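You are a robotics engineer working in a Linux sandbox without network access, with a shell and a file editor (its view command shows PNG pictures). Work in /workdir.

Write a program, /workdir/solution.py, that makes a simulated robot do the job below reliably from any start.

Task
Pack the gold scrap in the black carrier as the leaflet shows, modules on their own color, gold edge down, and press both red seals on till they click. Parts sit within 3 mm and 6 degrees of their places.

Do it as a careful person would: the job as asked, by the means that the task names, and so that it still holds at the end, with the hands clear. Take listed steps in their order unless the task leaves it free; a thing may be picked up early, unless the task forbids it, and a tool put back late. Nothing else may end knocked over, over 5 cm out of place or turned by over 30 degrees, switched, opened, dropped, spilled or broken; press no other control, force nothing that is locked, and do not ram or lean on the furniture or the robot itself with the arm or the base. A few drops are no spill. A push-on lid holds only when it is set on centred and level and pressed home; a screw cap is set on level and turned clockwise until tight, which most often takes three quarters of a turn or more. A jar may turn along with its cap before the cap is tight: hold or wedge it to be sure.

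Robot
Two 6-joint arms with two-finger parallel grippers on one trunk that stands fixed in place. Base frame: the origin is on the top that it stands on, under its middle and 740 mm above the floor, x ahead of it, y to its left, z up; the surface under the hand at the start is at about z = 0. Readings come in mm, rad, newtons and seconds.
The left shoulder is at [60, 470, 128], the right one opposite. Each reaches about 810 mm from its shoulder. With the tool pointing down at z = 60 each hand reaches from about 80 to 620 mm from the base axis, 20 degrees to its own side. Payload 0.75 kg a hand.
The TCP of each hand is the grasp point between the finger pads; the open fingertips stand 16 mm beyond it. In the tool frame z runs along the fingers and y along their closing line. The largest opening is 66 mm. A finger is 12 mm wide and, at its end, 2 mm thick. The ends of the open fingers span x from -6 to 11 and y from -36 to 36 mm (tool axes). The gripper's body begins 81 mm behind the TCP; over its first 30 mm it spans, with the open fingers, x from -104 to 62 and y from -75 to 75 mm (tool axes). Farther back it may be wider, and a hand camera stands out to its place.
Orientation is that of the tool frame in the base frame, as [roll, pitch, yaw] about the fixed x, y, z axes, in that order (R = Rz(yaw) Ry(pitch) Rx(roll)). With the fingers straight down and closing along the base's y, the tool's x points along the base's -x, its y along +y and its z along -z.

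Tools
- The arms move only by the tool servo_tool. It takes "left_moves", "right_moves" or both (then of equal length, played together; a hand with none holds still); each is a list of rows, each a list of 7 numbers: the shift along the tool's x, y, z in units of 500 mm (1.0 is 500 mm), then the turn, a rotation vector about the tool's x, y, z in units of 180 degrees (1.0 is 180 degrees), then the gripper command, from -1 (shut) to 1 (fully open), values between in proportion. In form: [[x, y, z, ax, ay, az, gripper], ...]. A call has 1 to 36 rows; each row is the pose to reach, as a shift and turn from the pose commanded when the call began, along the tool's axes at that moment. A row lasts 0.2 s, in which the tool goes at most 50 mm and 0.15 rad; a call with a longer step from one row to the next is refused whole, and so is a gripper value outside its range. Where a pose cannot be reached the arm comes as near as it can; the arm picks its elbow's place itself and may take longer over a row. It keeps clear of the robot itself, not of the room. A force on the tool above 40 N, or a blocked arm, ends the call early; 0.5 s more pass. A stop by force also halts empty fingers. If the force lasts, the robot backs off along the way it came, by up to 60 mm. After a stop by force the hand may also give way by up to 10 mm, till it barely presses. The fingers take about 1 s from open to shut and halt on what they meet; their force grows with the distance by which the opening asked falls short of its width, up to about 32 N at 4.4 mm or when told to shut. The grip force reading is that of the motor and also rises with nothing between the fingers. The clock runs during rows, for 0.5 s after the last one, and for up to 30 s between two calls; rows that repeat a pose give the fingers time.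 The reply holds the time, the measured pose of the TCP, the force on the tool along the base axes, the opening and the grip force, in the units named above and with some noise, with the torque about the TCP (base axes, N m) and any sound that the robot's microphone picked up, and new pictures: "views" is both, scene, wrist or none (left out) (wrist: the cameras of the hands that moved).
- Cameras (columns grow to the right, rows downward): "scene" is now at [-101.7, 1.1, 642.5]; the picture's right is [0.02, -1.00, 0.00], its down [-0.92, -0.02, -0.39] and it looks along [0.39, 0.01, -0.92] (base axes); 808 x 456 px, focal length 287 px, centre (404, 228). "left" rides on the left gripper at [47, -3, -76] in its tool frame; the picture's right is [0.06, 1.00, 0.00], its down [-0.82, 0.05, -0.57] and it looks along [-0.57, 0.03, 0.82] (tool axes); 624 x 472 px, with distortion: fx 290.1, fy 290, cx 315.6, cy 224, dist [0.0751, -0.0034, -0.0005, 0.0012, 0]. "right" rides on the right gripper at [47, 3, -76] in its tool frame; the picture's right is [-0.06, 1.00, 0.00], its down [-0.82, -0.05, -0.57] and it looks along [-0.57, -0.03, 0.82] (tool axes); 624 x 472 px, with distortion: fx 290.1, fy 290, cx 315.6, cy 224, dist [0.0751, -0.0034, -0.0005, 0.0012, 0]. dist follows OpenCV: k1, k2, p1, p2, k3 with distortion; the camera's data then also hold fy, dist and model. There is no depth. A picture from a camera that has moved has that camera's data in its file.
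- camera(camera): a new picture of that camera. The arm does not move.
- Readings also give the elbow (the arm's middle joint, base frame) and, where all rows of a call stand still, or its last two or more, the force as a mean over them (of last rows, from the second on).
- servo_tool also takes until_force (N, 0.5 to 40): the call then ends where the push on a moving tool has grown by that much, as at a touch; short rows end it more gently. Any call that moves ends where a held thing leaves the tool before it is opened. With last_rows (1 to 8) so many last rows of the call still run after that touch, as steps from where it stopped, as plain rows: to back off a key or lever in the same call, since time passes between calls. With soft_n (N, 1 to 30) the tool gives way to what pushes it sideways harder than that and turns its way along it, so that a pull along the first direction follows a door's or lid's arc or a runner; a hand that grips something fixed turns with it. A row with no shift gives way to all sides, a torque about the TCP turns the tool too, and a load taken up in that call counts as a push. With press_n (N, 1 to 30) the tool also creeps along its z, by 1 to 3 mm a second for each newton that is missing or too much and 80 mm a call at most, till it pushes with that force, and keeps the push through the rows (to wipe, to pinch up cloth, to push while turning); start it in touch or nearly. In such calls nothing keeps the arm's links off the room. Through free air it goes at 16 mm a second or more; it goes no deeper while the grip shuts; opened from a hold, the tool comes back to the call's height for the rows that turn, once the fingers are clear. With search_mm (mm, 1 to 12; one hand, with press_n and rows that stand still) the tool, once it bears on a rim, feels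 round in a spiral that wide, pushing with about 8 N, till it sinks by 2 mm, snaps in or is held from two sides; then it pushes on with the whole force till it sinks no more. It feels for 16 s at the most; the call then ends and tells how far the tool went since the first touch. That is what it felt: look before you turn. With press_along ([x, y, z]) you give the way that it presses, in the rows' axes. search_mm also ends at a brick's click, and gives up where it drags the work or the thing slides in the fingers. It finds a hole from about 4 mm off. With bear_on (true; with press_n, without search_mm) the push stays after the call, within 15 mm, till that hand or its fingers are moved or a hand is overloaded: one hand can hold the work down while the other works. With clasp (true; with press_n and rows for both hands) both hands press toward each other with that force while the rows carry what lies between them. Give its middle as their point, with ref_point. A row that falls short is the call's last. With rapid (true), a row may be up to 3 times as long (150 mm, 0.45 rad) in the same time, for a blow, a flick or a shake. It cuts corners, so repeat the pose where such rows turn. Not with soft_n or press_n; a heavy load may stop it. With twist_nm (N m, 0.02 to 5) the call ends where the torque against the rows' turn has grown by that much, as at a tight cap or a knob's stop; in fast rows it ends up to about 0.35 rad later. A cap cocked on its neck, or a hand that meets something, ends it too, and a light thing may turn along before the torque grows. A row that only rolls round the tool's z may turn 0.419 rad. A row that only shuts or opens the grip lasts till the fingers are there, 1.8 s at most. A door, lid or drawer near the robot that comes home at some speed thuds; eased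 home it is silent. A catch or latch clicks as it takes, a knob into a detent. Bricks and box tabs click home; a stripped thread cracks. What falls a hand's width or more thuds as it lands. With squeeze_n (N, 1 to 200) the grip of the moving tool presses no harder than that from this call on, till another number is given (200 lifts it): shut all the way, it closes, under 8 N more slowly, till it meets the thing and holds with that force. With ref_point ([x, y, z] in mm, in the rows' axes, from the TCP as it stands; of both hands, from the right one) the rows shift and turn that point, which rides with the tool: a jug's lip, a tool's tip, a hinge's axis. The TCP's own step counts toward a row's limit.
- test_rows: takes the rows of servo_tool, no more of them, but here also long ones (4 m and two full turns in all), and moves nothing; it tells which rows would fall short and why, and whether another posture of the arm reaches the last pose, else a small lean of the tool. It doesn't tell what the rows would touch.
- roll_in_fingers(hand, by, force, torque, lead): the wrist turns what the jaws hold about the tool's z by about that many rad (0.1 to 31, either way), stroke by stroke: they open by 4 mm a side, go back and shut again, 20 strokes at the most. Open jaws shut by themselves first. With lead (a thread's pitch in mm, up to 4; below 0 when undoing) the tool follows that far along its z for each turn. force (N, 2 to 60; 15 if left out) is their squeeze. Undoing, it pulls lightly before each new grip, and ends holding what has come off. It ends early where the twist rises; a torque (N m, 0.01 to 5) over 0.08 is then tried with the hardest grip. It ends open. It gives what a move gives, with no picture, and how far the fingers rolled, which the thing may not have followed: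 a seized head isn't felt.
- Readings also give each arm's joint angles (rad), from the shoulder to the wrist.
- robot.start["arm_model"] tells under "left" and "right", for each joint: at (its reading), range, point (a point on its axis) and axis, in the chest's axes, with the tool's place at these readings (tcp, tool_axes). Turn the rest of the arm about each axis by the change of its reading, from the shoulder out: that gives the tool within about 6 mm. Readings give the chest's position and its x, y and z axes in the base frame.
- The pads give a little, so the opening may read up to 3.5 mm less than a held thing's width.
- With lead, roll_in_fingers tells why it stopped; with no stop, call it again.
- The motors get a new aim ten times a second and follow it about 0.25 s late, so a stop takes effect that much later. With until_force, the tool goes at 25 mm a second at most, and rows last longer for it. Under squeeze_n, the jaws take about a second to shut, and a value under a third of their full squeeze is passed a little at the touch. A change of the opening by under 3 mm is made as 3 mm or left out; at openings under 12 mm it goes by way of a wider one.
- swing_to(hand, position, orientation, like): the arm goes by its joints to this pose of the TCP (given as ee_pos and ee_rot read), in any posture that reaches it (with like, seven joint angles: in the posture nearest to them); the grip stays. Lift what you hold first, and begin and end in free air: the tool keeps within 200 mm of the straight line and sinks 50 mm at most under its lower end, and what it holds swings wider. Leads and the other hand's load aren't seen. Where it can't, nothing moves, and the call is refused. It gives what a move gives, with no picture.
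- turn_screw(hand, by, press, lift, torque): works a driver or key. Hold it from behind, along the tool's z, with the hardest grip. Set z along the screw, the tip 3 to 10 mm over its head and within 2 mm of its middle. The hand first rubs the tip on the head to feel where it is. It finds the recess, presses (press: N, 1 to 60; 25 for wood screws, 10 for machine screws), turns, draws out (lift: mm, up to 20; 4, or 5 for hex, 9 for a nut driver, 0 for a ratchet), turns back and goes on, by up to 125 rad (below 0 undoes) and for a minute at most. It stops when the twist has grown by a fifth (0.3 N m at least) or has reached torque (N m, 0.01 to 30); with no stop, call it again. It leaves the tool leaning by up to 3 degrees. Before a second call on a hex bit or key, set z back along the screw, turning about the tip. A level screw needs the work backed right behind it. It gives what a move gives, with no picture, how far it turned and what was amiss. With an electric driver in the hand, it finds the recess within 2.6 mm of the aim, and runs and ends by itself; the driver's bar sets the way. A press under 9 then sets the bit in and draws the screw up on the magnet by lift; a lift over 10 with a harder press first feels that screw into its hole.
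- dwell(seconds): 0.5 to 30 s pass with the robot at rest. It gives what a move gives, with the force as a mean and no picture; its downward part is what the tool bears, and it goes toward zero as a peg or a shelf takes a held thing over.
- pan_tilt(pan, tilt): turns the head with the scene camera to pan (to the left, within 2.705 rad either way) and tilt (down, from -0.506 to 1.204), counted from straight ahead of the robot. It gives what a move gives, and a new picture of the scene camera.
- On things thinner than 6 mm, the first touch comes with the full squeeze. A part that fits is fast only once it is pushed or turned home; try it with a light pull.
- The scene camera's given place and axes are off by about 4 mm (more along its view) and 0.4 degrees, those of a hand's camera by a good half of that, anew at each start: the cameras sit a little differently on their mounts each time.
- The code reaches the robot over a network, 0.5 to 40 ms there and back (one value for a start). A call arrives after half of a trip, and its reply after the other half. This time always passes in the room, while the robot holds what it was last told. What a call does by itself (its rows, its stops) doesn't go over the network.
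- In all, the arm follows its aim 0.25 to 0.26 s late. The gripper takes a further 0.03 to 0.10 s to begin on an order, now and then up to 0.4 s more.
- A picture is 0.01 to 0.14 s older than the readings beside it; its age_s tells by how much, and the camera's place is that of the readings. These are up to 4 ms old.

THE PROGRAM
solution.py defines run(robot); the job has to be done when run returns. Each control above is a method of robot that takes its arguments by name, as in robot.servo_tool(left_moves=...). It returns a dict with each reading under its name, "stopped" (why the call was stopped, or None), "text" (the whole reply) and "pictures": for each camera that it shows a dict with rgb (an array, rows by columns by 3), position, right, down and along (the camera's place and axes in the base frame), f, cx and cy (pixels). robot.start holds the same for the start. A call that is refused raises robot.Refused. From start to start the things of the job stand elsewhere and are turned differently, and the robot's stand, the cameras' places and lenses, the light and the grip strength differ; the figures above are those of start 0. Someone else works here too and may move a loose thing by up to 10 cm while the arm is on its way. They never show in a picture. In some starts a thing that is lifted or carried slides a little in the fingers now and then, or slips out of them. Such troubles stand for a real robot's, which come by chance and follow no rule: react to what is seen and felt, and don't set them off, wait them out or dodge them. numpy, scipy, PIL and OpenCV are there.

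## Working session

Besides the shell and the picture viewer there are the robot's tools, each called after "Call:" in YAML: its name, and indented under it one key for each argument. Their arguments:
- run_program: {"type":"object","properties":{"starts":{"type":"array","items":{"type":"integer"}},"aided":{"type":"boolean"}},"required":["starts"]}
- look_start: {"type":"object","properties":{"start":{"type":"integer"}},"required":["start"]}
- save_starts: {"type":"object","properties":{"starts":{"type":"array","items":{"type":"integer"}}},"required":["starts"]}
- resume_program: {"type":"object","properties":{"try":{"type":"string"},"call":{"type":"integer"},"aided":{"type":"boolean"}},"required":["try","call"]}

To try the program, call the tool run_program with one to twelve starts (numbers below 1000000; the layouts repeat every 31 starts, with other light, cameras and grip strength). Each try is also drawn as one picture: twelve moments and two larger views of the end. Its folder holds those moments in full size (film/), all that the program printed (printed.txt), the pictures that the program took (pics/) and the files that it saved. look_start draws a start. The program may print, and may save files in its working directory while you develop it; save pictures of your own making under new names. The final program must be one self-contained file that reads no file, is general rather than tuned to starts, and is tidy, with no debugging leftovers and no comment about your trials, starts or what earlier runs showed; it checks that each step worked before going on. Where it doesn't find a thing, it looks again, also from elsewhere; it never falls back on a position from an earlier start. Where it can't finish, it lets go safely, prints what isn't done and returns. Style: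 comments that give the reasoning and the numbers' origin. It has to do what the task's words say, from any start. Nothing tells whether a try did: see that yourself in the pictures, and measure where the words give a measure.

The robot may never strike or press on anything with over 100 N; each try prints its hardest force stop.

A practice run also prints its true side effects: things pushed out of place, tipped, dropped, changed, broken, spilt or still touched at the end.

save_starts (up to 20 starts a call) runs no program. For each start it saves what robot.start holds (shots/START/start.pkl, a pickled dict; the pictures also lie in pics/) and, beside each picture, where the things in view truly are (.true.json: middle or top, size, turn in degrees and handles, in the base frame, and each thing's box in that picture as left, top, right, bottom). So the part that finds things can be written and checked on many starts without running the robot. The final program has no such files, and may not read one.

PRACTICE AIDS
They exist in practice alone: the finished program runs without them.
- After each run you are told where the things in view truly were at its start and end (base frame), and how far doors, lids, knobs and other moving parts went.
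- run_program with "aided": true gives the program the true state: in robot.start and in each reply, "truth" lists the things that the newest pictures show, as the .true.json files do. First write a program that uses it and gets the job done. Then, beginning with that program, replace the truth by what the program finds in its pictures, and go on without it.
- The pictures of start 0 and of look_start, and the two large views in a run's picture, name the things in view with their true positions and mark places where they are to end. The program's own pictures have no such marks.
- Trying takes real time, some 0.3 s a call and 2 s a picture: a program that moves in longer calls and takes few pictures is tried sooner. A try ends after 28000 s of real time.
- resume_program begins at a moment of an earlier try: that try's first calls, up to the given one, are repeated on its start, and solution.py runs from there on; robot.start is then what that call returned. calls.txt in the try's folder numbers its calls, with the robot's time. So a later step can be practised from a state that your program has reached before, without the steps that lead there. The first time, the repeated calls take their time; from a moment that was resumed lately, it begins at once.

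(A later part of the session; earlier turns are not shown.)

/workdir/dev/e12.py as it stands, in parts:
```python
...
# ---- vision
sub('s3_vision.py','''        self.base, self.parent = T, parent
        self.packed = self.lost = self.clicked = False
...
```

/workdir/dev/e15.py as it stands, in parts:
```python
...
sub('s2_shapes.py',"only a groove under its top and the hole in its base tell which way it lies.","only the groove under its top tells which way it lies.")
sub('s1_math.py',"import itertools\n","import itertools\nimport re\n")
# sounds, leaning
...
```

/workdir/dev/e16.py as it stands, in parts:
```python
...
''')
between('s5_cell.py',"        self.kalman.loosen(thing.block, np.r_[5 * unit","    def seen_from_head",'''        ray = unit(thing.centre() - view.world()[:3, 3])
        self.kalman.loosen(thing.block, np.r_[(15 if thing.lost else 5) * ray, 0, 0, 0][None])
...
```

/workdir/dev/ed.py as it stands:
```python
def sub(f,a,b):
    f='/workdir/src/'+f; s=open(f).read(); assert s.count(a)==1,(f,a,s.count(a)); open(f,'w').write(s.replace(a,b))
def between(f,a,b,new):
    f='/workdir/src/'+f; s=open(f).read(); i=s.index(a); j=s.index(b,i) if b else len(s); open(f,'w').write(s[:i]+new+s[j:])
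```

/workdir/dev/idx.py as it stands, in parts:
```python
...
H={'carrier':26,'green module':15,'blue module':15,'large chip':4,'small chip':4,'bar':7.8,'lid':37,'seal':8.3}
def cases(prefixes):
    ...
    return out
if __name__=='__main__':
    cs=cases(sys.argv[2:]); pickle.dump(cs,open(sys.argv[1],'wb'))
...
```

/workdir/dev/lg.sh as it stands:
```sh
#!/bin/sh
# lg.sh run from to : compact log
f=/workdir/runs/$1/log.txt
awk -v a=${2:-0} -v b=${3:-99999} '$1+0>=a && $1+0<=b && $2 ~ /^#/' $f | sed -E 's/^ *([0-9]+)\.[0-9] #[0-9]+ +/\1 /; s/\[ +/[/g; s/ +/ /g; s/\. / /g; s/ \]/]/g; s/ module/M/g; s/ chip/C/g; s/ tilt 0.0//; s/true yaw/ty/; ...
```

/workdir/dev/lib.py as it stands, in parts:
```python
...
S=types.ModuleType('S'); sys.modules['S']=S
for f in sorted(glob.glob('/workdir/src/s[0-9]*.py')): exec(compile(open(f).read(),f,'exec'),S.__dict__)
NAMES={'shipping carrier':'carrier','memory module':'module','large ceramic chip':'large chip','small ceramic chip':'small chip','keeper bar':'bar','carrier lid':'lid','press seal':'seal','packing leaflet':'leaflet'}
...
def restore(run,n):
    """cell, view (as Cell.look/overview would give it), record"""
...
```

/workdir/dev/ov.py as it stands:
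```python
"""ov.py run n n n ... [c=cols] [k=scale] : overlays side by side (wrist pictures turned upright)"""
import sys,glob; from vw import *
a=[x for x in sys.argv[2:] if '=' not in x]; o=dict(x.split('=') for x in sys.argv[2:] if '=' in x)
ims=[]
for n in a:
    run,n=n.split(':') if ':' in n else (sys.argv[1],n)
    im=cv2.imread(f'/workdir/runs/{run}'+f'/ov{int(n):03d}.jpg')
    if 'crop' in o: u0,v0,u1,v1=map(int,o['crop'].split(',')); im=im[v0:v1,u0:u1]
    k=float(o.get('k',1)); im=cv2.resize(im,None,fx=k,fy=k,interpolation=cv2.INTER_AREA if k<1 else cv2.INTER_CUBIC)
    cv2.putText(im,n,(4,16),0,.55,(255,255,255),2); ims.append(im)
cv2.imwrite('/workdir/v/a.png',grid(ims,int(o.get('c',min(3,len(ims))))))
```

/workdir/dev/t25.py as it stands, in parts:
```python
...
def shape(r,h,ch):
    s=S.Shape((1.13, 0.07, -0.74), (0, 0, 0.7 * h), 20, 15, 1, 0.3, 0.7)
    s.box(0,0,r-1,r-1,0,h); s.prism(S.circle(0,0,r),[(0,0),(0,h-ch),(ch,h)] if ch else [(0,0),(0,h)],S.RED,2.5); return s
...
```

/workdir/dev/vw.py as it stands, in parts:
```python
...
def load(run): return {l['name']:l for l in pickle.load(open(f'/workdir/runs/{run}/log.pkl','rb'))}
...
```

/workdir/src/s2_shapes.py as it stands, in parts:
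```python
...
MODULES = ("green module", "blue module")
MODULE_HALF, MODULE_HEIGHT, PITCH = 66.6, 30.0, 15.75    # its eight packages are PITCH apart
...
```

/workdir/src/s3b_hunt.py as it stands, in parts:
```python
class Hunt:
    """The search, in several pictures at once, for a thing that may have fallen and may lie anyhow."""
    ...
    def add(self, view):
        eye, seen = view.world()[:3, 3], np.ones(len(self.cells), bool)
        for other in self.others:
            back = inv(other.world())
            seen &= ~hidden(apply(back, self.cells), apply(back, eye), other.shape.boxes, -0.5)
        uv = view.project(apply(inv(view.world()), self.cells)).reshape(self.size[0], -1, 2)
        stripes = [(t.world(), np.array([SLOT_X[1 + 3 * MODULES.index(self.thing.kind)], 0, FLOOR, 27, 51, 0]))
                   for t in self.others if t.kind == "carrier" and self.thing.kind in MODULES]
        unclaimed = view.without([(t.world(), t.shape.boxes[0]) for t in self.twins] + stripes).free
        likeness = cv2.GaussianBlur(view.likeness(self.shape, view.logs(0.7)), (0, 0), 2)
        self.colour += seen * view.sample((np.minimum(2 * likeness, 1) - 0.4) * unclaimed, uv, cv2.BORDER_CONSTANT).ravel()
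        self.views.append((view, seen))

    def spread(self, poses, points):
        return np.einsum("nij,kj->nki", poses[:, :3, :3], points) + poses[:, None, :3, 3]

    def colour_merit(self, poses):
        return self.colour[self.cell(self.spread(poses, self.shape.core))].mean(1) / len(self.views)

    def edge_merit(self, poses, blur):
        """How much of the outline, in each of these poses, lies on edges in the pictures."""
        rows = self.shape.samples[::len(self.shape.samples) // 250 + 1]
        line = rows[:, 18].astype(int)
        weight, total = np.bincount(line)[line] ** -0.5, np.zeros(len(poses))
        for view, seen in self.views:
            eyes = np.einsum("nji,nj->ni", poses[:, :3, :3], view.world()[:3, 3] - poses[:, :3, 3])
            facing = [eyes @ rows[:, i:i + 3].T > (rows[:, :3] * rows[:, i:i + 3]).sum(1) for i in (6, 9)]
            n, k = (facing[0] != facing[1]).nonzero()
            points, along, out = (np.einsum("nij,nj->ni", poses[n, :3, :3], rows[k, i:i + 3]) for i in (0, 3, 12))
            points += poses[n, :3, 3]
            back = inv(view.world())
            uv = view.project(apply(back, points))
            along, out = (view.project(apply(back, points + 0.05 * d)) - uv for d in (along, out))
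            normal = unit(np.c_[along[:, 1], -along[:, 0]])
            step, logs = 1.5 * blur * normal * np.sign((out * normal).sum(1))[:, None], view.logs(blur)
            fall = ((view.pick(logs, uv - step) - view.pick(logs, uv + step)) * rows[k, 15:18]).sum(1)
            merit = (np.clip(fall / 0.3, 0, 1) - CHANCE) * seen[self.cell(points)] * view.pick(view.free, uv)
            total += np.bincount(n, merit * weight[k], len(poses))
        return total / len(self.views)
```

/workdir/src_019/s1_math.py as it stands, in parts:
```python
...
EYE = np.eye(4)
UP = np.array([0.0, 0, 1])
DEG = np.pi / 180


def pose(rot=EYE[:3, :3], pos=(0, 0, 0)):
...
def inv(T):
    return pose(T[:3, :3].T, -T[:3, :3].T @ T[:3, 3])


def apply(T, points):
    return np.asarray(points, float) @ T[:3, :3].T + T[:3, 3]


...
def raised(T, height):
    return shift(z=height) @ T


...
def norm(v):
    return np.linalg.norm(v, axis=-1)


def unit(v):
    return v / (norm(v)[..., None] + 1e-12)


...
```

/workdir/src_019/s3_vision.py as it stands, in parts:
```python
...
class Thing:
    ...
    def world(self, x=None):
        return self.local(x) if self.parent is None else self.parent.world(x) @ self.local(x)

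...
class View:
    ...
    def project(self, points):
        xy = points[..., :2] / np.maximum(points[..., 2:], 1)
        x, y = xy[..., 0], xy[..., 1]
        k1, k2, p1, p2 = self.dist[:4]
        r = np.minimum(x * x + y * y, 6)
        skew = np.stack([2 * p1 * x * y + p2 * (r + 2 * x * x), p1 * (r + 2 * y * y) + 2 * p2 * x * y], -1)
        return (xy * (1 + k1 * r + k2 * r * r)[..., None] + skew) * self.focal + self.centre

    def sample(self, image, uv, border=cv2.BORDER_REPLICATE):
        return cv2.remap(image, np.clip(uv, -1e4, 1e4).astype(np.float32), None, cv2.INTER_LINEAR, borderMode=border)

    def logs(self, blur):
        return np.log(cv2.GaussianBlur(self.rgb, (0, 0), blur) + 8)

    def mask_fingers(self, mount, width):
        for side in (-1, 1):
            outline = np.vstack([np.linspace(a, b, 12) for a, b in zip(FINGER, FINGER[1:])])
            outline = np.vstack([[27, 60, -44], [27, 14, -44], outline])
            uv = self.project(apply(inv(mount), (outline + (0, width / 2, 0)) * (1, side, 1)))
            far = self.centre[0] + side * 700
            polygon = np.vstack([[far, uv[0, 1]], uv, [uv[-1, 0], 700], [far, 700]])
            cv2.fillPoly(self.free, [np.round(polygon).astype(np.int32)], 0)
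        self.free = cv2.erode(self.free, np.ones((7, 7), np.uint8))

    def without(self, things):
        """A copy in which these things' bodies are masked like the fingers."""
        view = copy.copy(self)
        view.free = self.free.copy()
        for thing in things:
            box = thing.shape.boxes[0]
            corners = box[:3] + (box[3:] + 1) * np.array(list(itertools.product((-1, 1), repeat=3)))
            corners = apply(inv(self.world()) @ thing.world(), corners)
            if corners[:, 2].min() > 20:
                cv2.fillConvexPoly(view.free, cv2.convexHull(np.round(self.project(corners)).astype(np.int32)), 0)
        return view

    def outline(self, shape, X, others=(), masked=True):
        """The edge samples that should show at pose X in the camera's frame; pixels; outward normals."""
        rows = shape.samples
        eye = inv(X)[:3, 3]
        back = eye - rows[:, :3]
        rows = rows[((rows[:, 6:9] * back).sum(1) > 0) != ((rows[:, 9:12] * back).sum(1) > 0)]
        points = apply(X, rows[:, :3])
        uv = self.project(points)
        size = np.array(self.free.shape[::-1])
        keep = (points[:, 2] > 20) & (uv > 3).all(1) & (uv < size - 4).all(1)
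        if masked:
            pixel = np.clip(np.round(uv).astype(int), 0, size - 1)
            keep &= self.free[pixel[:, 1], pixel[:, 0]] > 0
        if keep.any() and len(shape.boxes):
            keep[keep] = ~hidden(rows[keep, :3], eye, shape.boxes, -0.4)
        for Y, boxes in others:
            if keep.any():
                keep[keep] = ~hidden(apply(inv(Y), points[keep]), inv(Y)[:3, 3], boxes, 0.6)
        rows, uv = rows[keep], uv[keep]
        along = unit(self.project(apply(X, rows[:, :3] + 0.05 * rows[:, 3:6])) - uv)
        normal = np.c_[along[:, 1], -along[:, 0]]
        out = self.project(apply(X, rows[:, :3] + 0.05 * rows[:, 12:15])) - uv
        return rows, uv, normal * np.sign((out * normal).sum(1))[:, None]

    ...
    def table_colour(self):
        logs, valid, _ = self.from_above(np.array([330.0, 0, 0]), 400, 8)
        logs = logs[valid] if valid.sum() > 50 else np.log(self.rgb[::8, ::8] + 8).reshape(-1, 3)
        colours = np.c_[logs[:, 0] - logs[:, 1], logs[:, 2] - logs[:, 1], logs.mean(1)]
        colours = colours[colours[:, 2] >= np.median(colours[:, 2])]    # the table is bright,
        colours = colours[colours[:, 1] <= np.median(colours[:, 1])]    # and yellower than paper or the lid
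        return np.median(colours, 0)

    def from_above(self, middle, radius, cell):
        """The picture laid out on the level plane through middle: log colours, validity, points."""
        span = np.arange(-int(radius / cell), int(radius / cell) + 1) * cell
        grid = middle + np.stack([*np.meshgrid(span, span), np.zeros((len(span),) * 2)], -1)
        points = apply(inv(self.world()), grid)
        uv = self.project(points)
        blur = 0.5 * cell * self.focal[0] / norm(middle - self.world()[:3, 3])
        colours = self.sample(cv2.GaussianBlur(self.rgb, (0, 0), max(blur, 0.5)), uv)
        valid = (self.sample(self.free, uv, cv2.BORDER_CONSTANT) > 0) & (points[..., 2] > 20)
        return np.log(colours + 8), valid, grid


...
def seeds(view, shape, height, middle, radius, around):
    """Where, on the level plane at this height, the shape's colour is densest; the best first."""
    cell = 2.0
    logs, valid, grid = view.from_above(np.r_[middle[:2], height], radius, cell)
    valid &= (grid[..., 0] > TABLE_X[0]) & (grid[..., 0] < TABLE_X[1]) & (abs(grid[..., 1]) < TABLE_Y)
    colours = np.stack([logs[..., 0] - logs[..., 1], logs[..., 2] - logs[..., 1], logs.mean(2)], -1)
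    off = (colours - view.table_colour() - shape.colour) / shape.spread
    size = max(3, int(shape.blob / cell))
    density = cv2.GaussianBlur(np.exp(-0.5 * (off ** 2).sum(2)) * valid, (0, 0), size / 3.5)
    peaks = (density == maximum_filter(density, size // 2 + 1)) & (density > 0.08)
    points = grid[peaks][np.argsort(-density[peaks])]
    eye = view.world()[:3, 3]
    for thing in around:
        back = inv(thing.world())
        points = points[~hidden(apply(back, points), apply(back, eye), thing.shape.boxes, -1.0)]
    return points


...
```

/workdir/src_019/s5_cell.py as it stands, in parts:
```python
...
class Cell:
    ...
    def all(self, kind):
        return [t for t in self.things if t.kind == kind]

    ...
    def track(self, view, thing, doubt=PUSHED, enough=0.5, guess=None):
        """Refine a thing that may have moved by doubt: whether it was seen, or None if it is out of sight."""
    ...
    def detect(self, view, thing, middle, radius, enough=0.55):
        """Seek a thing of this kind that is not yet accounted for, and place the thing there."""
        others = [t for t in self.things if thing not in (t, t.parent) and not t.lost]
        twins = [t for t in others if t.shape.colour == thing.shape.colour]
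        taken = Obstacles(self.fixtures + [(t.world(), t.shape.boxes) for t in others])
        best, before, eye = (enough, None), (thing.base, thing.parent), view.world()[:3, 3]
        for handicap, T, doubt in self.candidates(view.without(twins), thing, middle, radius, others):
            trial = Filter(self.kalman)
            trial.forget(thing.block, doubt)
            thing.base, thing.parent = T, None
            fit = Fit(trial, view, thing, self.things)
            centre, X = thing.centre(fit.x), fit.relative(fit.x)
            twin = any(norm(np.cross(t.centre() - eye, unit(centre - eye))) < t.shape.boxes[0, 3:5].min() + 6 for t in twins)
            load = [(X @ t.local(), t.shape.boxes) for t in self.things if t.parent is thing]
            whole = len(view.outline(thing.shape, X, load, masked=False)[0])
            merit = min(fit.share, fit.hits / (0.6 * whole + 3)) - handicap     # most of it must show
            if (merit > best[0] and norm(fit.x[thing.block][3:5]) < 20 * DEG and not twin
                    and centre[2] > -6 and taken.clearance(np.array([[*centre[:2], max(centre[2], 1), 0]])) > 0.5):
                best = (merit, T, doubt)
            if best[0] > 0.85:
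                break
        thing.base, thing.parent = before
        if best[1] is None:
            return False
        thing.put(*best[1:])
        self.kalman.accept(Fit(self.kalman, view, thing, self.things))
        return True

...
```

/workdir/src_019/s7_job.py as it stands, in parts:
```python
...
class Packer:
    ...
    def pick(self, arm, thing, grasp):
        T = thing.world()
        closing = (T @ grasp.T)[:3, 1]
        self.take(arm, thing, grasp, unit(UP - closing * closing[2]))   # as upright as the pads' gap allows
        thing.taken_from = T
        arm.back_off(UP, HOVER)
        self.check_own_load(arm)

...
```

```bash
cd /workdir/dev; cat > e18.py <<'E'
from ed import *
f='s3_vision.py'
between(f,"    def sample(self, image, uv","    def mask_fingers",'''    def sample(self, image, uv, border=cv2.BORDER_REPLICATE):
        count = uv.size // 2
        table = np.resize(np.clip(uv, -1e4, 1e4).astype(np.float32), (count // 512 + 1, 512, 2))   # for remap's size limit
        values = cv2.remap(image, table, None, cv2.INTER_LINEAR, borderMode=border)
        return values.reshape(-1, *image.shape[2:])[:count].reshape(uv.shape[:-1] + image.shape[2:])

    @functools.lru_cache(12)
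    def logs(self, blur):
        return np.log(cv2.GaussianBlur(self.rgb, (0, 0), blur) + 8)

''')
between(f,"    def without(self, things):","    def outline(",'''    def without(self, placed_boxes):
        """A copy in which these boxes are masked like the fingers."""
        view = copy.copy(self)
        view.free = self.free.copy()
        for T, box in placed_boxes:
            corners = apply(inv(self.world()) @ T, box[:3] + (box[3:] + 1) * CUBE)
            if corners[:, 2].min() > 20:
                cv2.fillConvexPoly(view.free, cv2.convexHull(np.round(self.project(corners)).astype(np.int32)), 0)
        return view

''')
sub(f,'''    def from_above(self''','''    def likeness(self, shape, logs):
        """From 0 to 1: how much these log colours are like the shape's."""
        colours = np.stack([logs[..., 0] - logs[..., 1], logs[..., 2] - logs[..., 1], logs.mean(2)], -1)
        return np.exp(-0.5 * (((colours - self.table_colour() - shape.colour) / shape.spread) ** 2).sum(2))

    def from_above(self''')
sub(f,'''    colours = np.stack([logs[..., 0] - logs[..., 1], logs[..., 2] - logs[..., 1], logs.mean(2)], -1)
    off = (colours - view.table_colour() - shape.colour) / shape.spread
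''','')
sub(f,"np.exp(-0.5 * (off ** 2).sum(2)) * valid","view.likeness(shape, logs) * valid")
sub('s1_math.py',"DEG = np.pi / 180\n","DEG = np.pi / 180\nCUBE = np.array(list(itertools.product((-1, 1), repeat=3)))\n")
sub('s5_cell.py',"view.without(twins)","view.without([(t.world(), t.shape.boxes[0]) for t in twins])")
f='s3b_hunt.py'
sub(f,"view.pick(logs, uv - step) - view.pick(logs, uv + step)","view.sample(logs, uv - step) - view.sample(logs, uv + step)")
sub(f,"view.pick(view.free, uv)","view.sample(view.free, uv, cv2.BORDER_CONSTANT)")
sub(f,".reshape(self.size[0], -1, 2)","")
sub(f,", uv, cv2.BORDER_CONSTANT).ravel()",", uv, cv2.BORDER_CONSTANT)")
open('/workdir/src/'+f,'a').write('''
    def possible(self, poses):
        """Whether these poses keep the thing above the table and out of its twins."""
        box = self.shape.boxes[0]
        allowed = self.spread(poses, box[:3] + box[3:] * CUBE)[..., 2].min(1) > -5
        for twin in self.twins:
            core = apply(inv(twin.world()), self.spread(poses, self.shape.core))
            allowed &= (abs(core - box[:3]) < box[3:] + 2).all(2).mean(1) < 0.3
        return allowed

    def mutated(self, poses, sigma, leaps=0.0):
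        """Shifted and turned a little about the middle; a share of them leap to where they look much alike."""
        box, count, random = self.shape.boxes[0], len(poses), self.random
        lever = np.sqrt((box[3:] ** 2).sum() - box[3:] ** 2)
        d = sigma * random.normal(size=(count, 6)) * (random.random((count, 6)) < 0.6) / np.r_[1, 1, 1, lever]
        leap = random.random(count) < leaps
        d[leap, 0] += PITCH * random.integers(-1, 2, leap.sum()) * (self.thing.kind in MODULES)
        d[leap, 3] += np.pi * random.choice([0, 0, 1, 1, 0.5, -0.5, 0.2, -0.2], leap.sum())
        D = np.tile(EYE, (count, 1, 1))
        D[:, :3, :3] = Rotation.from_rotvec(d[:, 3:]).as_matrix()
        D[:, :3, 3] = d[:, :3] + box[:3] - D[:, :3, :3] @ box[:3]
        return poses @ D

    def evolve(self, poses, merit, sigma, children, keep, leaps=0.0):
        """Each pose gives way to its best mutation; the best of these are kept, but no two alike."""
        brood = np.concatenate([poses] + [self.mutated(poses, sigma, leaps) for _ in range(children)])
        scores = np.where(self.possible(brood), merit(brood), -np.inf).reshape(children + 1, -1)
        poses = brood.reshape(children + 1, -1, 4, 4)[scores.argmax(0), np.arange(len(poses))]
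        poses = poses[np.argsort(-scores.max(0))]
        marks = self.spread(poses, [(0, 0, 0), (0, 0, 20), (self.shape.boxes[0, 3] * (self.shape.period > 90), 0, 0)])
        return poses[np.sort(np.unique(np.round(marks / 7), axis=0, return_index=True)[1])[:keep]]

    def search(self, hints):
        """The likeliest poses: from where the colour is, or from near these hints, to where the edges fit."""
        count, random, core = 100000, self.random, self.shape.core
        poses = np.tile(EYE, (count, 1, 1))
        poses[:, :3, :3] = Rotation.random(count, random).as_matrix()
        odds = np.maximum(self.colour, 1e-2) ** 4
        poses[:, :3, 3] = (self.cells[random.choice(len(odds), count, p=odds / odds.sum())]
                           - np.einsum("nij,nj->ni", poses[:, :3, :3], core[random.integers(0, len(core), count)]))
        for sigma, children, keep in ((0, 0, 5000), (6, 12, 2500), (3, 12, 1200)):
            poses = self.evolve(poses, self.colour_merit, sigma, children, keep)
        poses = np.concatenate([poses] + [self.mutated(np.tile(T, (400, 1, 1)), 7) for T in hints])
        for blur, sigma, children, keep in ((3, 4, 6, 600), (3, 3, 12, 300), (2.2, 2.5, 20, 150), (1.6, 2, 30, 80),
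                                            (1.6, 1.4, 40, 40), (1.1, 1, 60, 20), (1.1, 0.6, 80, 10), (0.8, 0.4, 100, 5)):
            poses = self.evolve(poses, lambda P: self.edge_merit(P, blur) + 4 * self.colour_merit(P), sigma, children, keep, 0.3)
        return poses
''')
E
python3 e18.py; cat > h1.py <<'E'
"""h1.py cases.pkl k k .. [n=views]: the hunt on saved views"""
from lib import *
from idx import H
import multiprocessing as mp
a=[x for x in sys.argv[2:] if '=' not in x]; o=dict(x.split('=') for x in sys.argv[2:] if '=' in x)
cs=pickle.load(open(sys.argv[1],'rb'))
def setup(c,nv=3):
    cell,v,d=restore(c['run'],c['looks'][0]); me=cell.all(c['kind'])[c['i']]
    true=min(c['strays'],key=lambda s:S.norm((s['centre']-c['near'])[:2]))
    others=[t for t in cell.things if t is not me and not t.lost]
    h=S.Hunt(me,others,np.array(true['centre'])+[20,-15,0]); 
    for n in c['looks'][:30]:
        c2,v,d=restore(c['run'],n); c2.track(v,c2.carrier,None,0.6)
        X=S.apply(S.inv(v.world()),true['centre']); u=v.project(X)
        if not (40<u[0]<580 and 40<u[1]<400 and X[2]<380): continue
        if any(S.norm(S.unit(w.world()[:3,3]-true['centre'])-S.unit(v.world()[:3,3]-true['centre']))<0.2 for w,_ in h.views): continue
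        W=v.world(); v.world=lambda x=None,W=W:W; v.hands=[]; h.add(v)
        if len(h.views)==nv: break
    return cell,me,true,h
def one(k):
    c=cs[k]
    if not c['strays'] or not c['looks']: return None
    cv2.setNumThreads(1); t0=time.process_time(); cell,me,true,h=setup(c,int(o.get('n',3)))
    if not h.views: return None
    T=me.world(); hints=[S.raised(T,z-T[2,3]) for z in (10,25)]+([me.taken_from] if me.taken_from is not None else [])
    P=h.search(hints); e=h.edge_merit(P,0.8); cm=h.colour_merit(P); s=''
    for i in range(len(P)):
        err=S.apply(P[i],[0,0,H[c['kind']]])-true['centre']; tilt=np.degrees(np.arccos(np.clip(P[i][2,2],-1,1)))
        good=S.norm(err)<6 and (abs(tilt-true['tilt'])<9 or c['kind']=='bar')
        if i==0: s=f"{'ok ' if good else 'BAD'} {k} {c['kind'][:7]} v{len(h.views)} err {err.round(0)} tilt {tilt:.0f}/{true['tilt']} |"
        if i<3: s+=f" {'*' if good else ''}{e[i]:.1f}+{cm[i]:.2f}"
    return s+f" {time.process_time()-t0:.0f}s"
if __name__=='__main__':
    ks=[int(x) for x in a] or range(len(cs))
    with mp.Pool(int(o.get('j',4))) as p:
        for r in p.imap(one,ks):
            if r: print(r,flush=True)
E
nproc; OMP_NUM_THREADS=1 python3 h1.py c19.pkl 1 2 3 13 16 23 25 38 52 56 60 66
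```

```text
2
ok  1 green m v2 err [ 1. -2.  1.] tilt 52/53 | *11.4+0.03 *9.3+0.01 7.1+0.05 9s
ok  2 green m v3 err [ 1. -2. -0.] tilt 10/10 | *5.6+0.04 *5.4+0.04 *4.8+0.05 11s
ok  3 blue mo v2 err [ 2. -3.  0.] tilt 94/103 | *12.2+0.35 12.5+0.29 12.0+0.36 9s
ok  13 blue mo v2 err [ 2. -1.  2.] tilt 48/43 | *10.7+0.09 10.0+0.09 *10.0+0.08 10s
BAD 16 green m v3 err [ 2. -1. -1.] tilt 66/77 | 14.1+0.26 *14.1+0.27 14.2+0.22 11s
ok  23 small c v3 err [ 1.  2. -3.] tilt 175/180 | *3.2+0.60 *1.8+0.55 *1.2+0.58 10s
BAD 25 green m v2 err [51. 14. 45.] tilt 92/22 | 3.0+0.10 2.6+0.11 2.5+0.14 8s
ok  38 large c v3 err [ 0. -2. -1.] tilt 176/175 | *0.3+0.59 *-0.2+0.60 -0.8+0.60 8s
BAD 52 seal v3 err [-3.  1.  1.] tilt 101/0 | 3.2+0.59 3.1+0.59 3.0+0.59 5s
BAD 56 blue mo v3 err [-13.  -0.  -2.] tilt 162/11 | 4.8+0.04 4.6+0.07 3.8+0.11 12s
ok  60 seal v2 err [-0. -1. -3.] tilt 173/180 | *3.1+0.59 3.2+0.56 3.0+0.59 4s
ok  66 seal v3 err [-2. -1.  1.] tilt 84/90 | *4.3+0.60 *4.3+0.60 *3.9+0.60 5s
```

```bash
cd /workdir; for s in 14 19 24; do grep -B6 "module is not where" runs/020_start$s/log.txt | grep -E "take|look|FAIL" | sed -E 's/ +/ /g' | cut -c1-230; done; echo; W=210 dev/lg.sh 019_start10 585 660 | grep -v "approach\|carrier0\|park" | head -40
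```

```text
 163.3 #90 take left green module1 G([-32. 0. 21.] z [ 0.34 0. -0.94] x [-0.94 0. -0.34]) [-0.06 0.35 0.93]
 168.7 #93 look 28 left
 168.7 #93 FAIL green module1 18/57e0.2s0.8 20/59e0.4s0.8 [191.2 -63.4 78.3] yaw -79.8 tilt 0.9 nudge [-0. 0. -0. -0. 0. 0.] ERR [-1.8 -0.2 0.3] true yaw -170.0 tilt 1
 186.0 #105 take left green module1 G([32. -0. 21.] z [-0.34 0. -0.94] x [ 0.94 -0. -0.34]) [0.18 0.32 0.93]
 192.2 #108 look 36 left
 192.2 #108 FAIL green module1 13/57e-0.6s0.4 11/57e-0.8s0.5 [189.5 -64.9 78.2] yaw 59.7 tilt 1.1 nudge [-0. 0. 0. 0. -0. 0.] ERR [-4.5 0.3 0.2] true yaw -30.0 tilt 1
 174.0 #91 take left green module1 G([-32. 0. 21.] z [ 0.34 0. -0.94] x [-0.94 0. -0.34]) [0.18 0.31 0.93]
 180.2 #94 look 28 left
 180.2 #94 FAIL green module1 17/57e-0.2s1.5 12/57e-0.7s1.2 [191.6 -63.9 80.3] yaw -120.2 tilt 0.8 nudge [ 0. 0. -0. -0. 0. 0.] ERR [-0.3 -1.7 -0.7] true yaw 150.0 tilt 1

588 look 96 right
588 ok blueM1 43/62e2.7s1.8 47/62e2.9s1.4 [286.2 -285.7 8] yaw -0.1 tilt 0.3 ERR [1.1 -2.7 0] ty -90.0 tilt 0
590 grip r 16 -> 16.4 F 0.1
597 grip r 0 -> 2.9 F 33.1
599 insert right [-20 0 8.] yaw 90.0
610 !! servo_tool None ['heard: thud']
612 DROP blueM1 carry 7 [306.9 2.9 93.3] yaw -1.6 tilt 3.7 0.0
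612 TROUBLE the right arm was stopped: dropped on purpose
612 regroup
612 TROUBLE the blueM has slipped out
612 PACK blueM1 [-20 0 8.] yaw 90.0
612 find blueM1 [306.03 3.31 108.27]
614 look 97 right
614 ok blueM1 0/0e0.0s0.0 51/98e0.6s2.0 60/105e1.3s2.1 72/93e2.9s0.9 [346.5 -74.5 22.8] yaw -169.7 tilt 91.0 ERR [0.8 -2.8 1.5] ty 49.0 tilt 90
614 confirm blueM1 <<run_path>.View object at 0x7f122daa16d0>
626 look 98 right
626 ok blueM1 64/117e1.1s2.5 74/117e1.7s1.5 75/117e1.7s1.4 65/117e1.2s2.5 [347.5 -74.6 21.6] yaw -169.5 tilt 89.4 ERR [1.7 -2.8 0.7] ty 49.0 tilt 90
626 take right blueM1 G([-30 -3 15.] z [0 -1 -0.] x [-1 0 -0.]) [0 -0.01 1]
631 look 99 right
631 ok blueM1 61/97e0.9s2.9 72/109e0.9s1.7 59/120e0.2s1.8 51/120e-0.2s3.0 [347.4 -74 21.5] yaw -169.5 tilt 89.4 ERR [1.7 -2.2 0.6] ty 49.0 tilt 90
632 grip r 42 -> 41.6 F 0.1
640 grip r 0 -> 28.9 F 33.3
641 look 100 right
641 ok blueM1 52/91e0.2s2.4 59/103e0.2s1.2 54/111e0.0s1.5 45/114e-0.7s2.8 [347.3 -76 73.9] yaw -169.5 tilt 90.2 nudge [-1.8 0.11 -0.71 -0.01 0.08 -0.05] ERR [1.5 -1.2 0.9] ty 72.0 tilt 91
641 hand_over right [190 -60 85.] yaw 120.0 tilt 45.0 G([32 0 19.] z [0 0 -1.] x [1 0 -0.])
647 look 101 right
647 ok blueM1 52/91e0.7s2.5 61/103e0.8s1.3 55/111e0.6s1.5 49/114e0.3s2.7 [194.6 -60.8 86.4] yaw 119.9 tilt 45.1 nudge [-1.81 0.1 -0.71 -0.04 0.11 -0.04] ERR [1.8 -3.5 1] ty -150.0 tilt 45
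647 take left blueM1 G([32 0 19.] z [0 0 -1.] x [1 0 -0.]) [0.61 0.35 0.71]
653 look 102 left
653 FAIL blueM1 17/60e0.5s1.4 17/61e0.4s0.5 [191.6 -61.4 84.9] yaw 120.0 tilt 45.2 nudge [-1.81 0.1 -0.71 -0.04 0.11 -0.04] ERR [-0.2 -3.1 0.4] ty -150.0 tilt 46
653 TROUBLE the blueM is not where it was
653 regroup
653 PACK blueM1 [-20 0 8.] yaw 90.0
653 hand_over right [190 -60 85.] yaw 120.0 tilt 45.0 G([32 0 19.] z [0 0 -1.] x [1 0 -0.])
```

```bash
cd /workdir/dev; python3 ov.py 020_start14 28 020_start19:36 020_start24:28 019_start10:102 c=2 k=1.1
```

```text
(no output)
```

View /workdir/v/a.png

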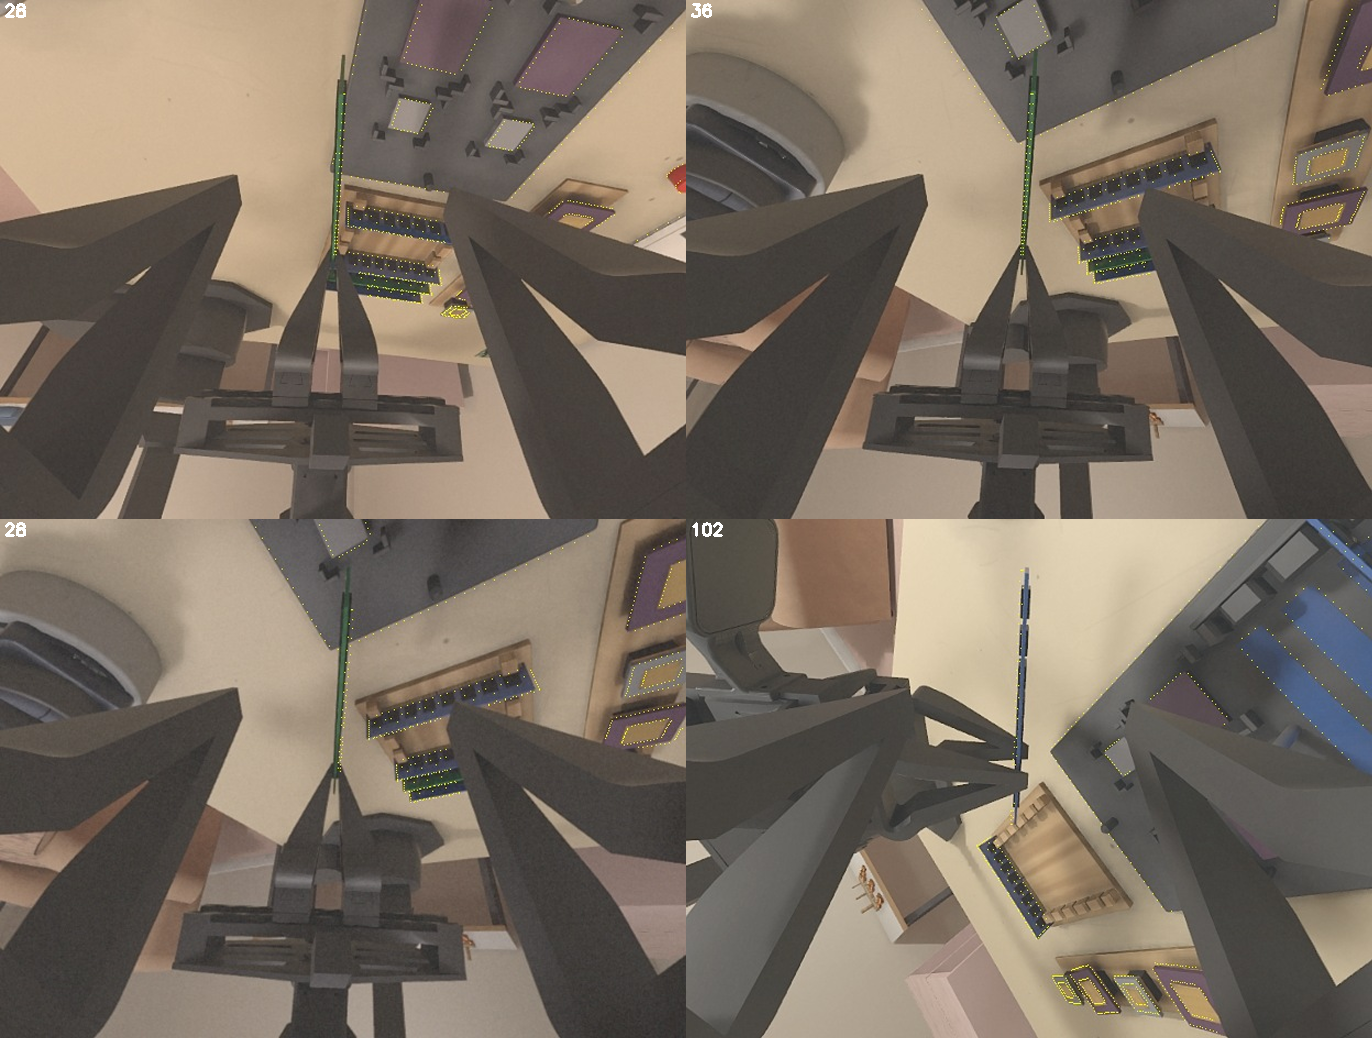

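```bash
cd /workdir; W=200 dev/lg.sh 019_start9 78 160 | grep -v "approach\|carrier0\|park\|regroup\|PACK" | head -32; echo;  W=200 dev/lg.sh 019_start12 549 640 | grep -v "approach\|carrier0\|park\|regroup\|PACK" | head -32
```

```text
80 DROP greenM2 carry 2 [309.3 -296.1 83.6] yaw -19.9 tilt 11.7 0.0
80 TROUBLE the right arm was stopped: dropped on purpose
80 TROUBLE the greenM has slipped out
80 find greenM2 [308.54 -293.2 98.32]
82 look 14 right
82 ok greenM2 57/123e1.5s1.1 90/120e0.8s2.3 94/120e1.4s2.1 94/120e1.4s2.1 [291.3 -338.3 21.3] yaw -179.9 tilt 84.5 ERR [2.3 -0.4 0.7] ty 88.0 tilt 90
82 confirm greenM2 <<run_path>.View object at 0x7fe0c5f12b70>
86 look 15 right
86 ok greenM2 60/117e-0.0s2.8 75/117e0.9s1.4 73/111e0.8s1.2 62/104e0.4s2.3 [291.2 -338.1 21.9] yaw -179.9 tilt 88.2 ERR [2.1 -0.1 0.4] ty 88.0 tilt 90
86 take right greenM2 G([-30 -3 15.] z [0 -1 -0.] x [-1 0 -0.]) [0 -0.03 1]
91 look 16 right
91 ok greenM2 63/100e0.4s2.7 69/112e0.3s1.4 58/120e-0.4s1.6 50/120e-0.5s2.9 [291.2 -338.3 21.9] yaw -179.9 tilt 87.9 ERR [2.1 -0.3 0.4] ty 88.0 tilt 90
93 grip r 42 -> 41.4 F 0.0
104 grip r 0 -> 32.9 F 32.8
106 look 17 right
106 FAIL greenM2 25/93e-1.3s5.4 30/104e-1.2s4.4 20/111e-1.4s3.5 19/113e-1.4s3.8 [290.8 -337.5 80.5] yaw -179.4 tilt 87.7 nudge [0 0 0 0 0 0.] ERR [2.6 0.5 0.1] ty -95.0 tilt 89
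106 hand_over right [190 -60 85.] yaw 120.0 tilt 45.0 G([32 0 19.] z [0 0 -1.] x [1 0 -0.])
112 look 18 right
112 ok greenM2 42/89e-0.1s4.8 53/99e0.2s4.1 44/111e-0.1s3.8 37/114e-0.5s4.3 [182.8 -70.1 91.7] yaw 119.5 tilt 45.5 nudge [1.58 0.51 -14.33 0.09 0.51 0.29] ERR [-6 -5.7 11.3] ty -151.0 tilt 46
112 take left greenM2 G([32 0 19.] z [0 0 -1.] x [1 0 -0.]) [0.62 0.36 0.7]
118 look 19 left
118 FAIL greenM2 7/43e-0.4s2.4 9/44e-0.5s1.1 [182.8 -69.8 91.6] yaw 119.5 tilt 45.5 nudge [1.58 0.51 -14.33 0.09 0.51 0.29] ERR [-5.9 -4.4 12.2] ty -151.0 tilt 46
118 TROUBLE the greenM is not where it was
118 hand_over right [190 -60 85.] yaw 117.2 tilt 45.8 G([32 0 20.] z [-0.17 0 -0.98] x [0.98 0 -0.17])
126 look 20 right
126 ok greenM2 25/70e-0.6s4.2 41/84e0.1s2.9 34/112e-1.3s0.7 41/112e-0.5s1.1 [186.7 -59.5 88.8] yaw 117.7 tilt 45.8 nudge [1.63 0.54 -14.38 0.16 0.44 0.27] ERR [-5.2 -6.7 11.2] ty -145.0 tilt 46
126 take left greenM2 G([32 0 20.] z [-0.17 0 -0.98] x [0.98 0 -0.17]) [0.58 0.41 0.71]
131 look 21 left
131 FAIL greenM2 2/42e-1.4s0.1 11/42e-1.0s0.6 [187.6 -59.6 88.7] yaw 117.7 tilt 45.8 nudge [1.63 0.54 -14.38 0.16 0.44 0.27] ERR [-5.4 -5.7 12.2] ty -145.0 tilt 46
131 TROUBLE the greenM is not where it was
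131 hand_over right [190 -60 85.] yaw 117.2 tilt 45.7 G([32 0 20.] z [-0.17 0 -0.98] x [0.98 0 -0.17])
139 look 22 right

549 DROP blueM1 carry 5 [273.5 -112.4 95.7] yaw -10.2 tilt 3.5 0.0
549 TROUBLE the right arm was stopped: dropped on purpose
549 TROUBLE the blueM has slipped out
549 find blueM1 [272.78 -111.79 110.63]
550 look 124 right
550 ok blueM1 21/33e1.5s2.4 25/61e0.8s1.2 58/123e0.4s2.8 50/62e2.9s2.6 [290.5 -185.1 4.5] yaw -11.1 tilt 19.7 ERR [-19.5 2.3 10.7] ty -14.0 tilt 89
550 confirm blueM1 <<run_path>.View object at 0x7f2c128336b0>
561 look 125 right
561 ok blueM1 33/62e1.6s2.0 32/56e1.5s1.2 [303.8 -198.9 -24] yaw -9.7 tilt 18.2 ERR [-6.6 -10.9 -17.8] ty -14.0 tilt 89
563 look 126 right
563 ok blueM1 38/76e1.1s2.9 40/107e0.3s4.5 11/17e-0.0s1.8 103/117e3.1s2.7 [262.8 -211.2 4.9] yaw -5.7 tilt 75.4 ERR [1.2 1.3 1.7] ty -90.0 tilt 77
563 confirm blueM1 <<run_path>.View object at 0x7f2c12832e90>
573 look 127 right
573 ok blueM1 63/115e-0.2s2.3 76/123e0.3s1.2 101/123e2.2s0.3 66/120e0.2s2.3 [262.6 -212.6 3.5] yaw -6.2 tilt 75.6 ERR [0.9 0 0.3] ty -90.0 tilt 77
573 take right blueM1 G([30 -1 15.] z [0 -1 -0.] x [1 0 0.]) [0.03 0.25 0.97]
583 look 128 right
583 ok blueM1 56/120e-0.4s2.7 70/120e0.2s1.5 69/111e0.5s1.5 61/99e0.6s2.8 [263.1 -212.6 3.9] yaw -6.1 tilt 75.6 ERR [1.4 0 0.6] ty -90.0 tilt 77
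584 grip r 42 -> 41.9 F 0.1
592 grip r 0 -> 29.0 F 23.6
593 look 129 right
593 ok blueM1 61/114e0.1s3.1 73/112e0.8s2.1 73/102e1.2s1.7 60/91e0.9s2.6 [264.4 -214.7 62] yaw -6.6 tilt 75.3 nudge [-1.89 -0.27 -1.04 0 0 0.33] ERR [1.6 -0.1 0.8] ty -91.0 tilt 77
593 hand_over right [190 60 85.] yaw -140.0 tilt 45.0 G([-32 0 19.] z [0 0 -1.] x [-1 0 -0.])
600 look 130 right
600 ok blueM1 63/115e0.1s2.8 68/110e0.7s1.7 74/101e1.4s1.5 64/91e1.5s2.6 [197.3 55.8 79.8] yaw -139.2 tilt 45.6 nudge [-1.62 -0.22 0.16 0.01 2.18 0.19] ERR [-1.4 -1.8 1.3] ty 132.0 tilt 46
600 take left blueM1 G([-32 0 19.] z [0 0 -1.] x [-1 0 -0.]) [-0.45 0.56 0.7]
608 look 131 left
608 FAIL blueM1 17/54e-0.6s0.6 15/54e-0.7s0.3 [196.3 55.4 77.8] yaw -139.4 tilt 45.6 nudge [-1.62 -0.22 0.16 0.01 2.18 0.19] ERR [-1.4 -2.2 1.3] ty 132.0 tilt 46
608 TROUBLE the blueM is not where it was
608 hand_over right [190 60 85.] yaw -140.7 tilt 45.0 G([-32 0 19.] z [0 0 -1.] x [-1 0 -0.])
618 look 132 right
618 ok blueM1 66/115e0.2s2.6 75/112e1.0s1.2 76/102e1.5s1.3 63/91e1.5s2.5 [193.8 58.4 76.1] yaw -140.5 tilt 45.7 nudge [-1.62 -0.21 0.15 0.02 2.21 0.18] ERR [-1.7 -2.1 0.5] ty 131.0 tilt 46
618 take left blueM1 G([-32 0 19.] z [0 0 -1.] x [-1 0 -0.]) [-0.44 0.57 0.7]
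```

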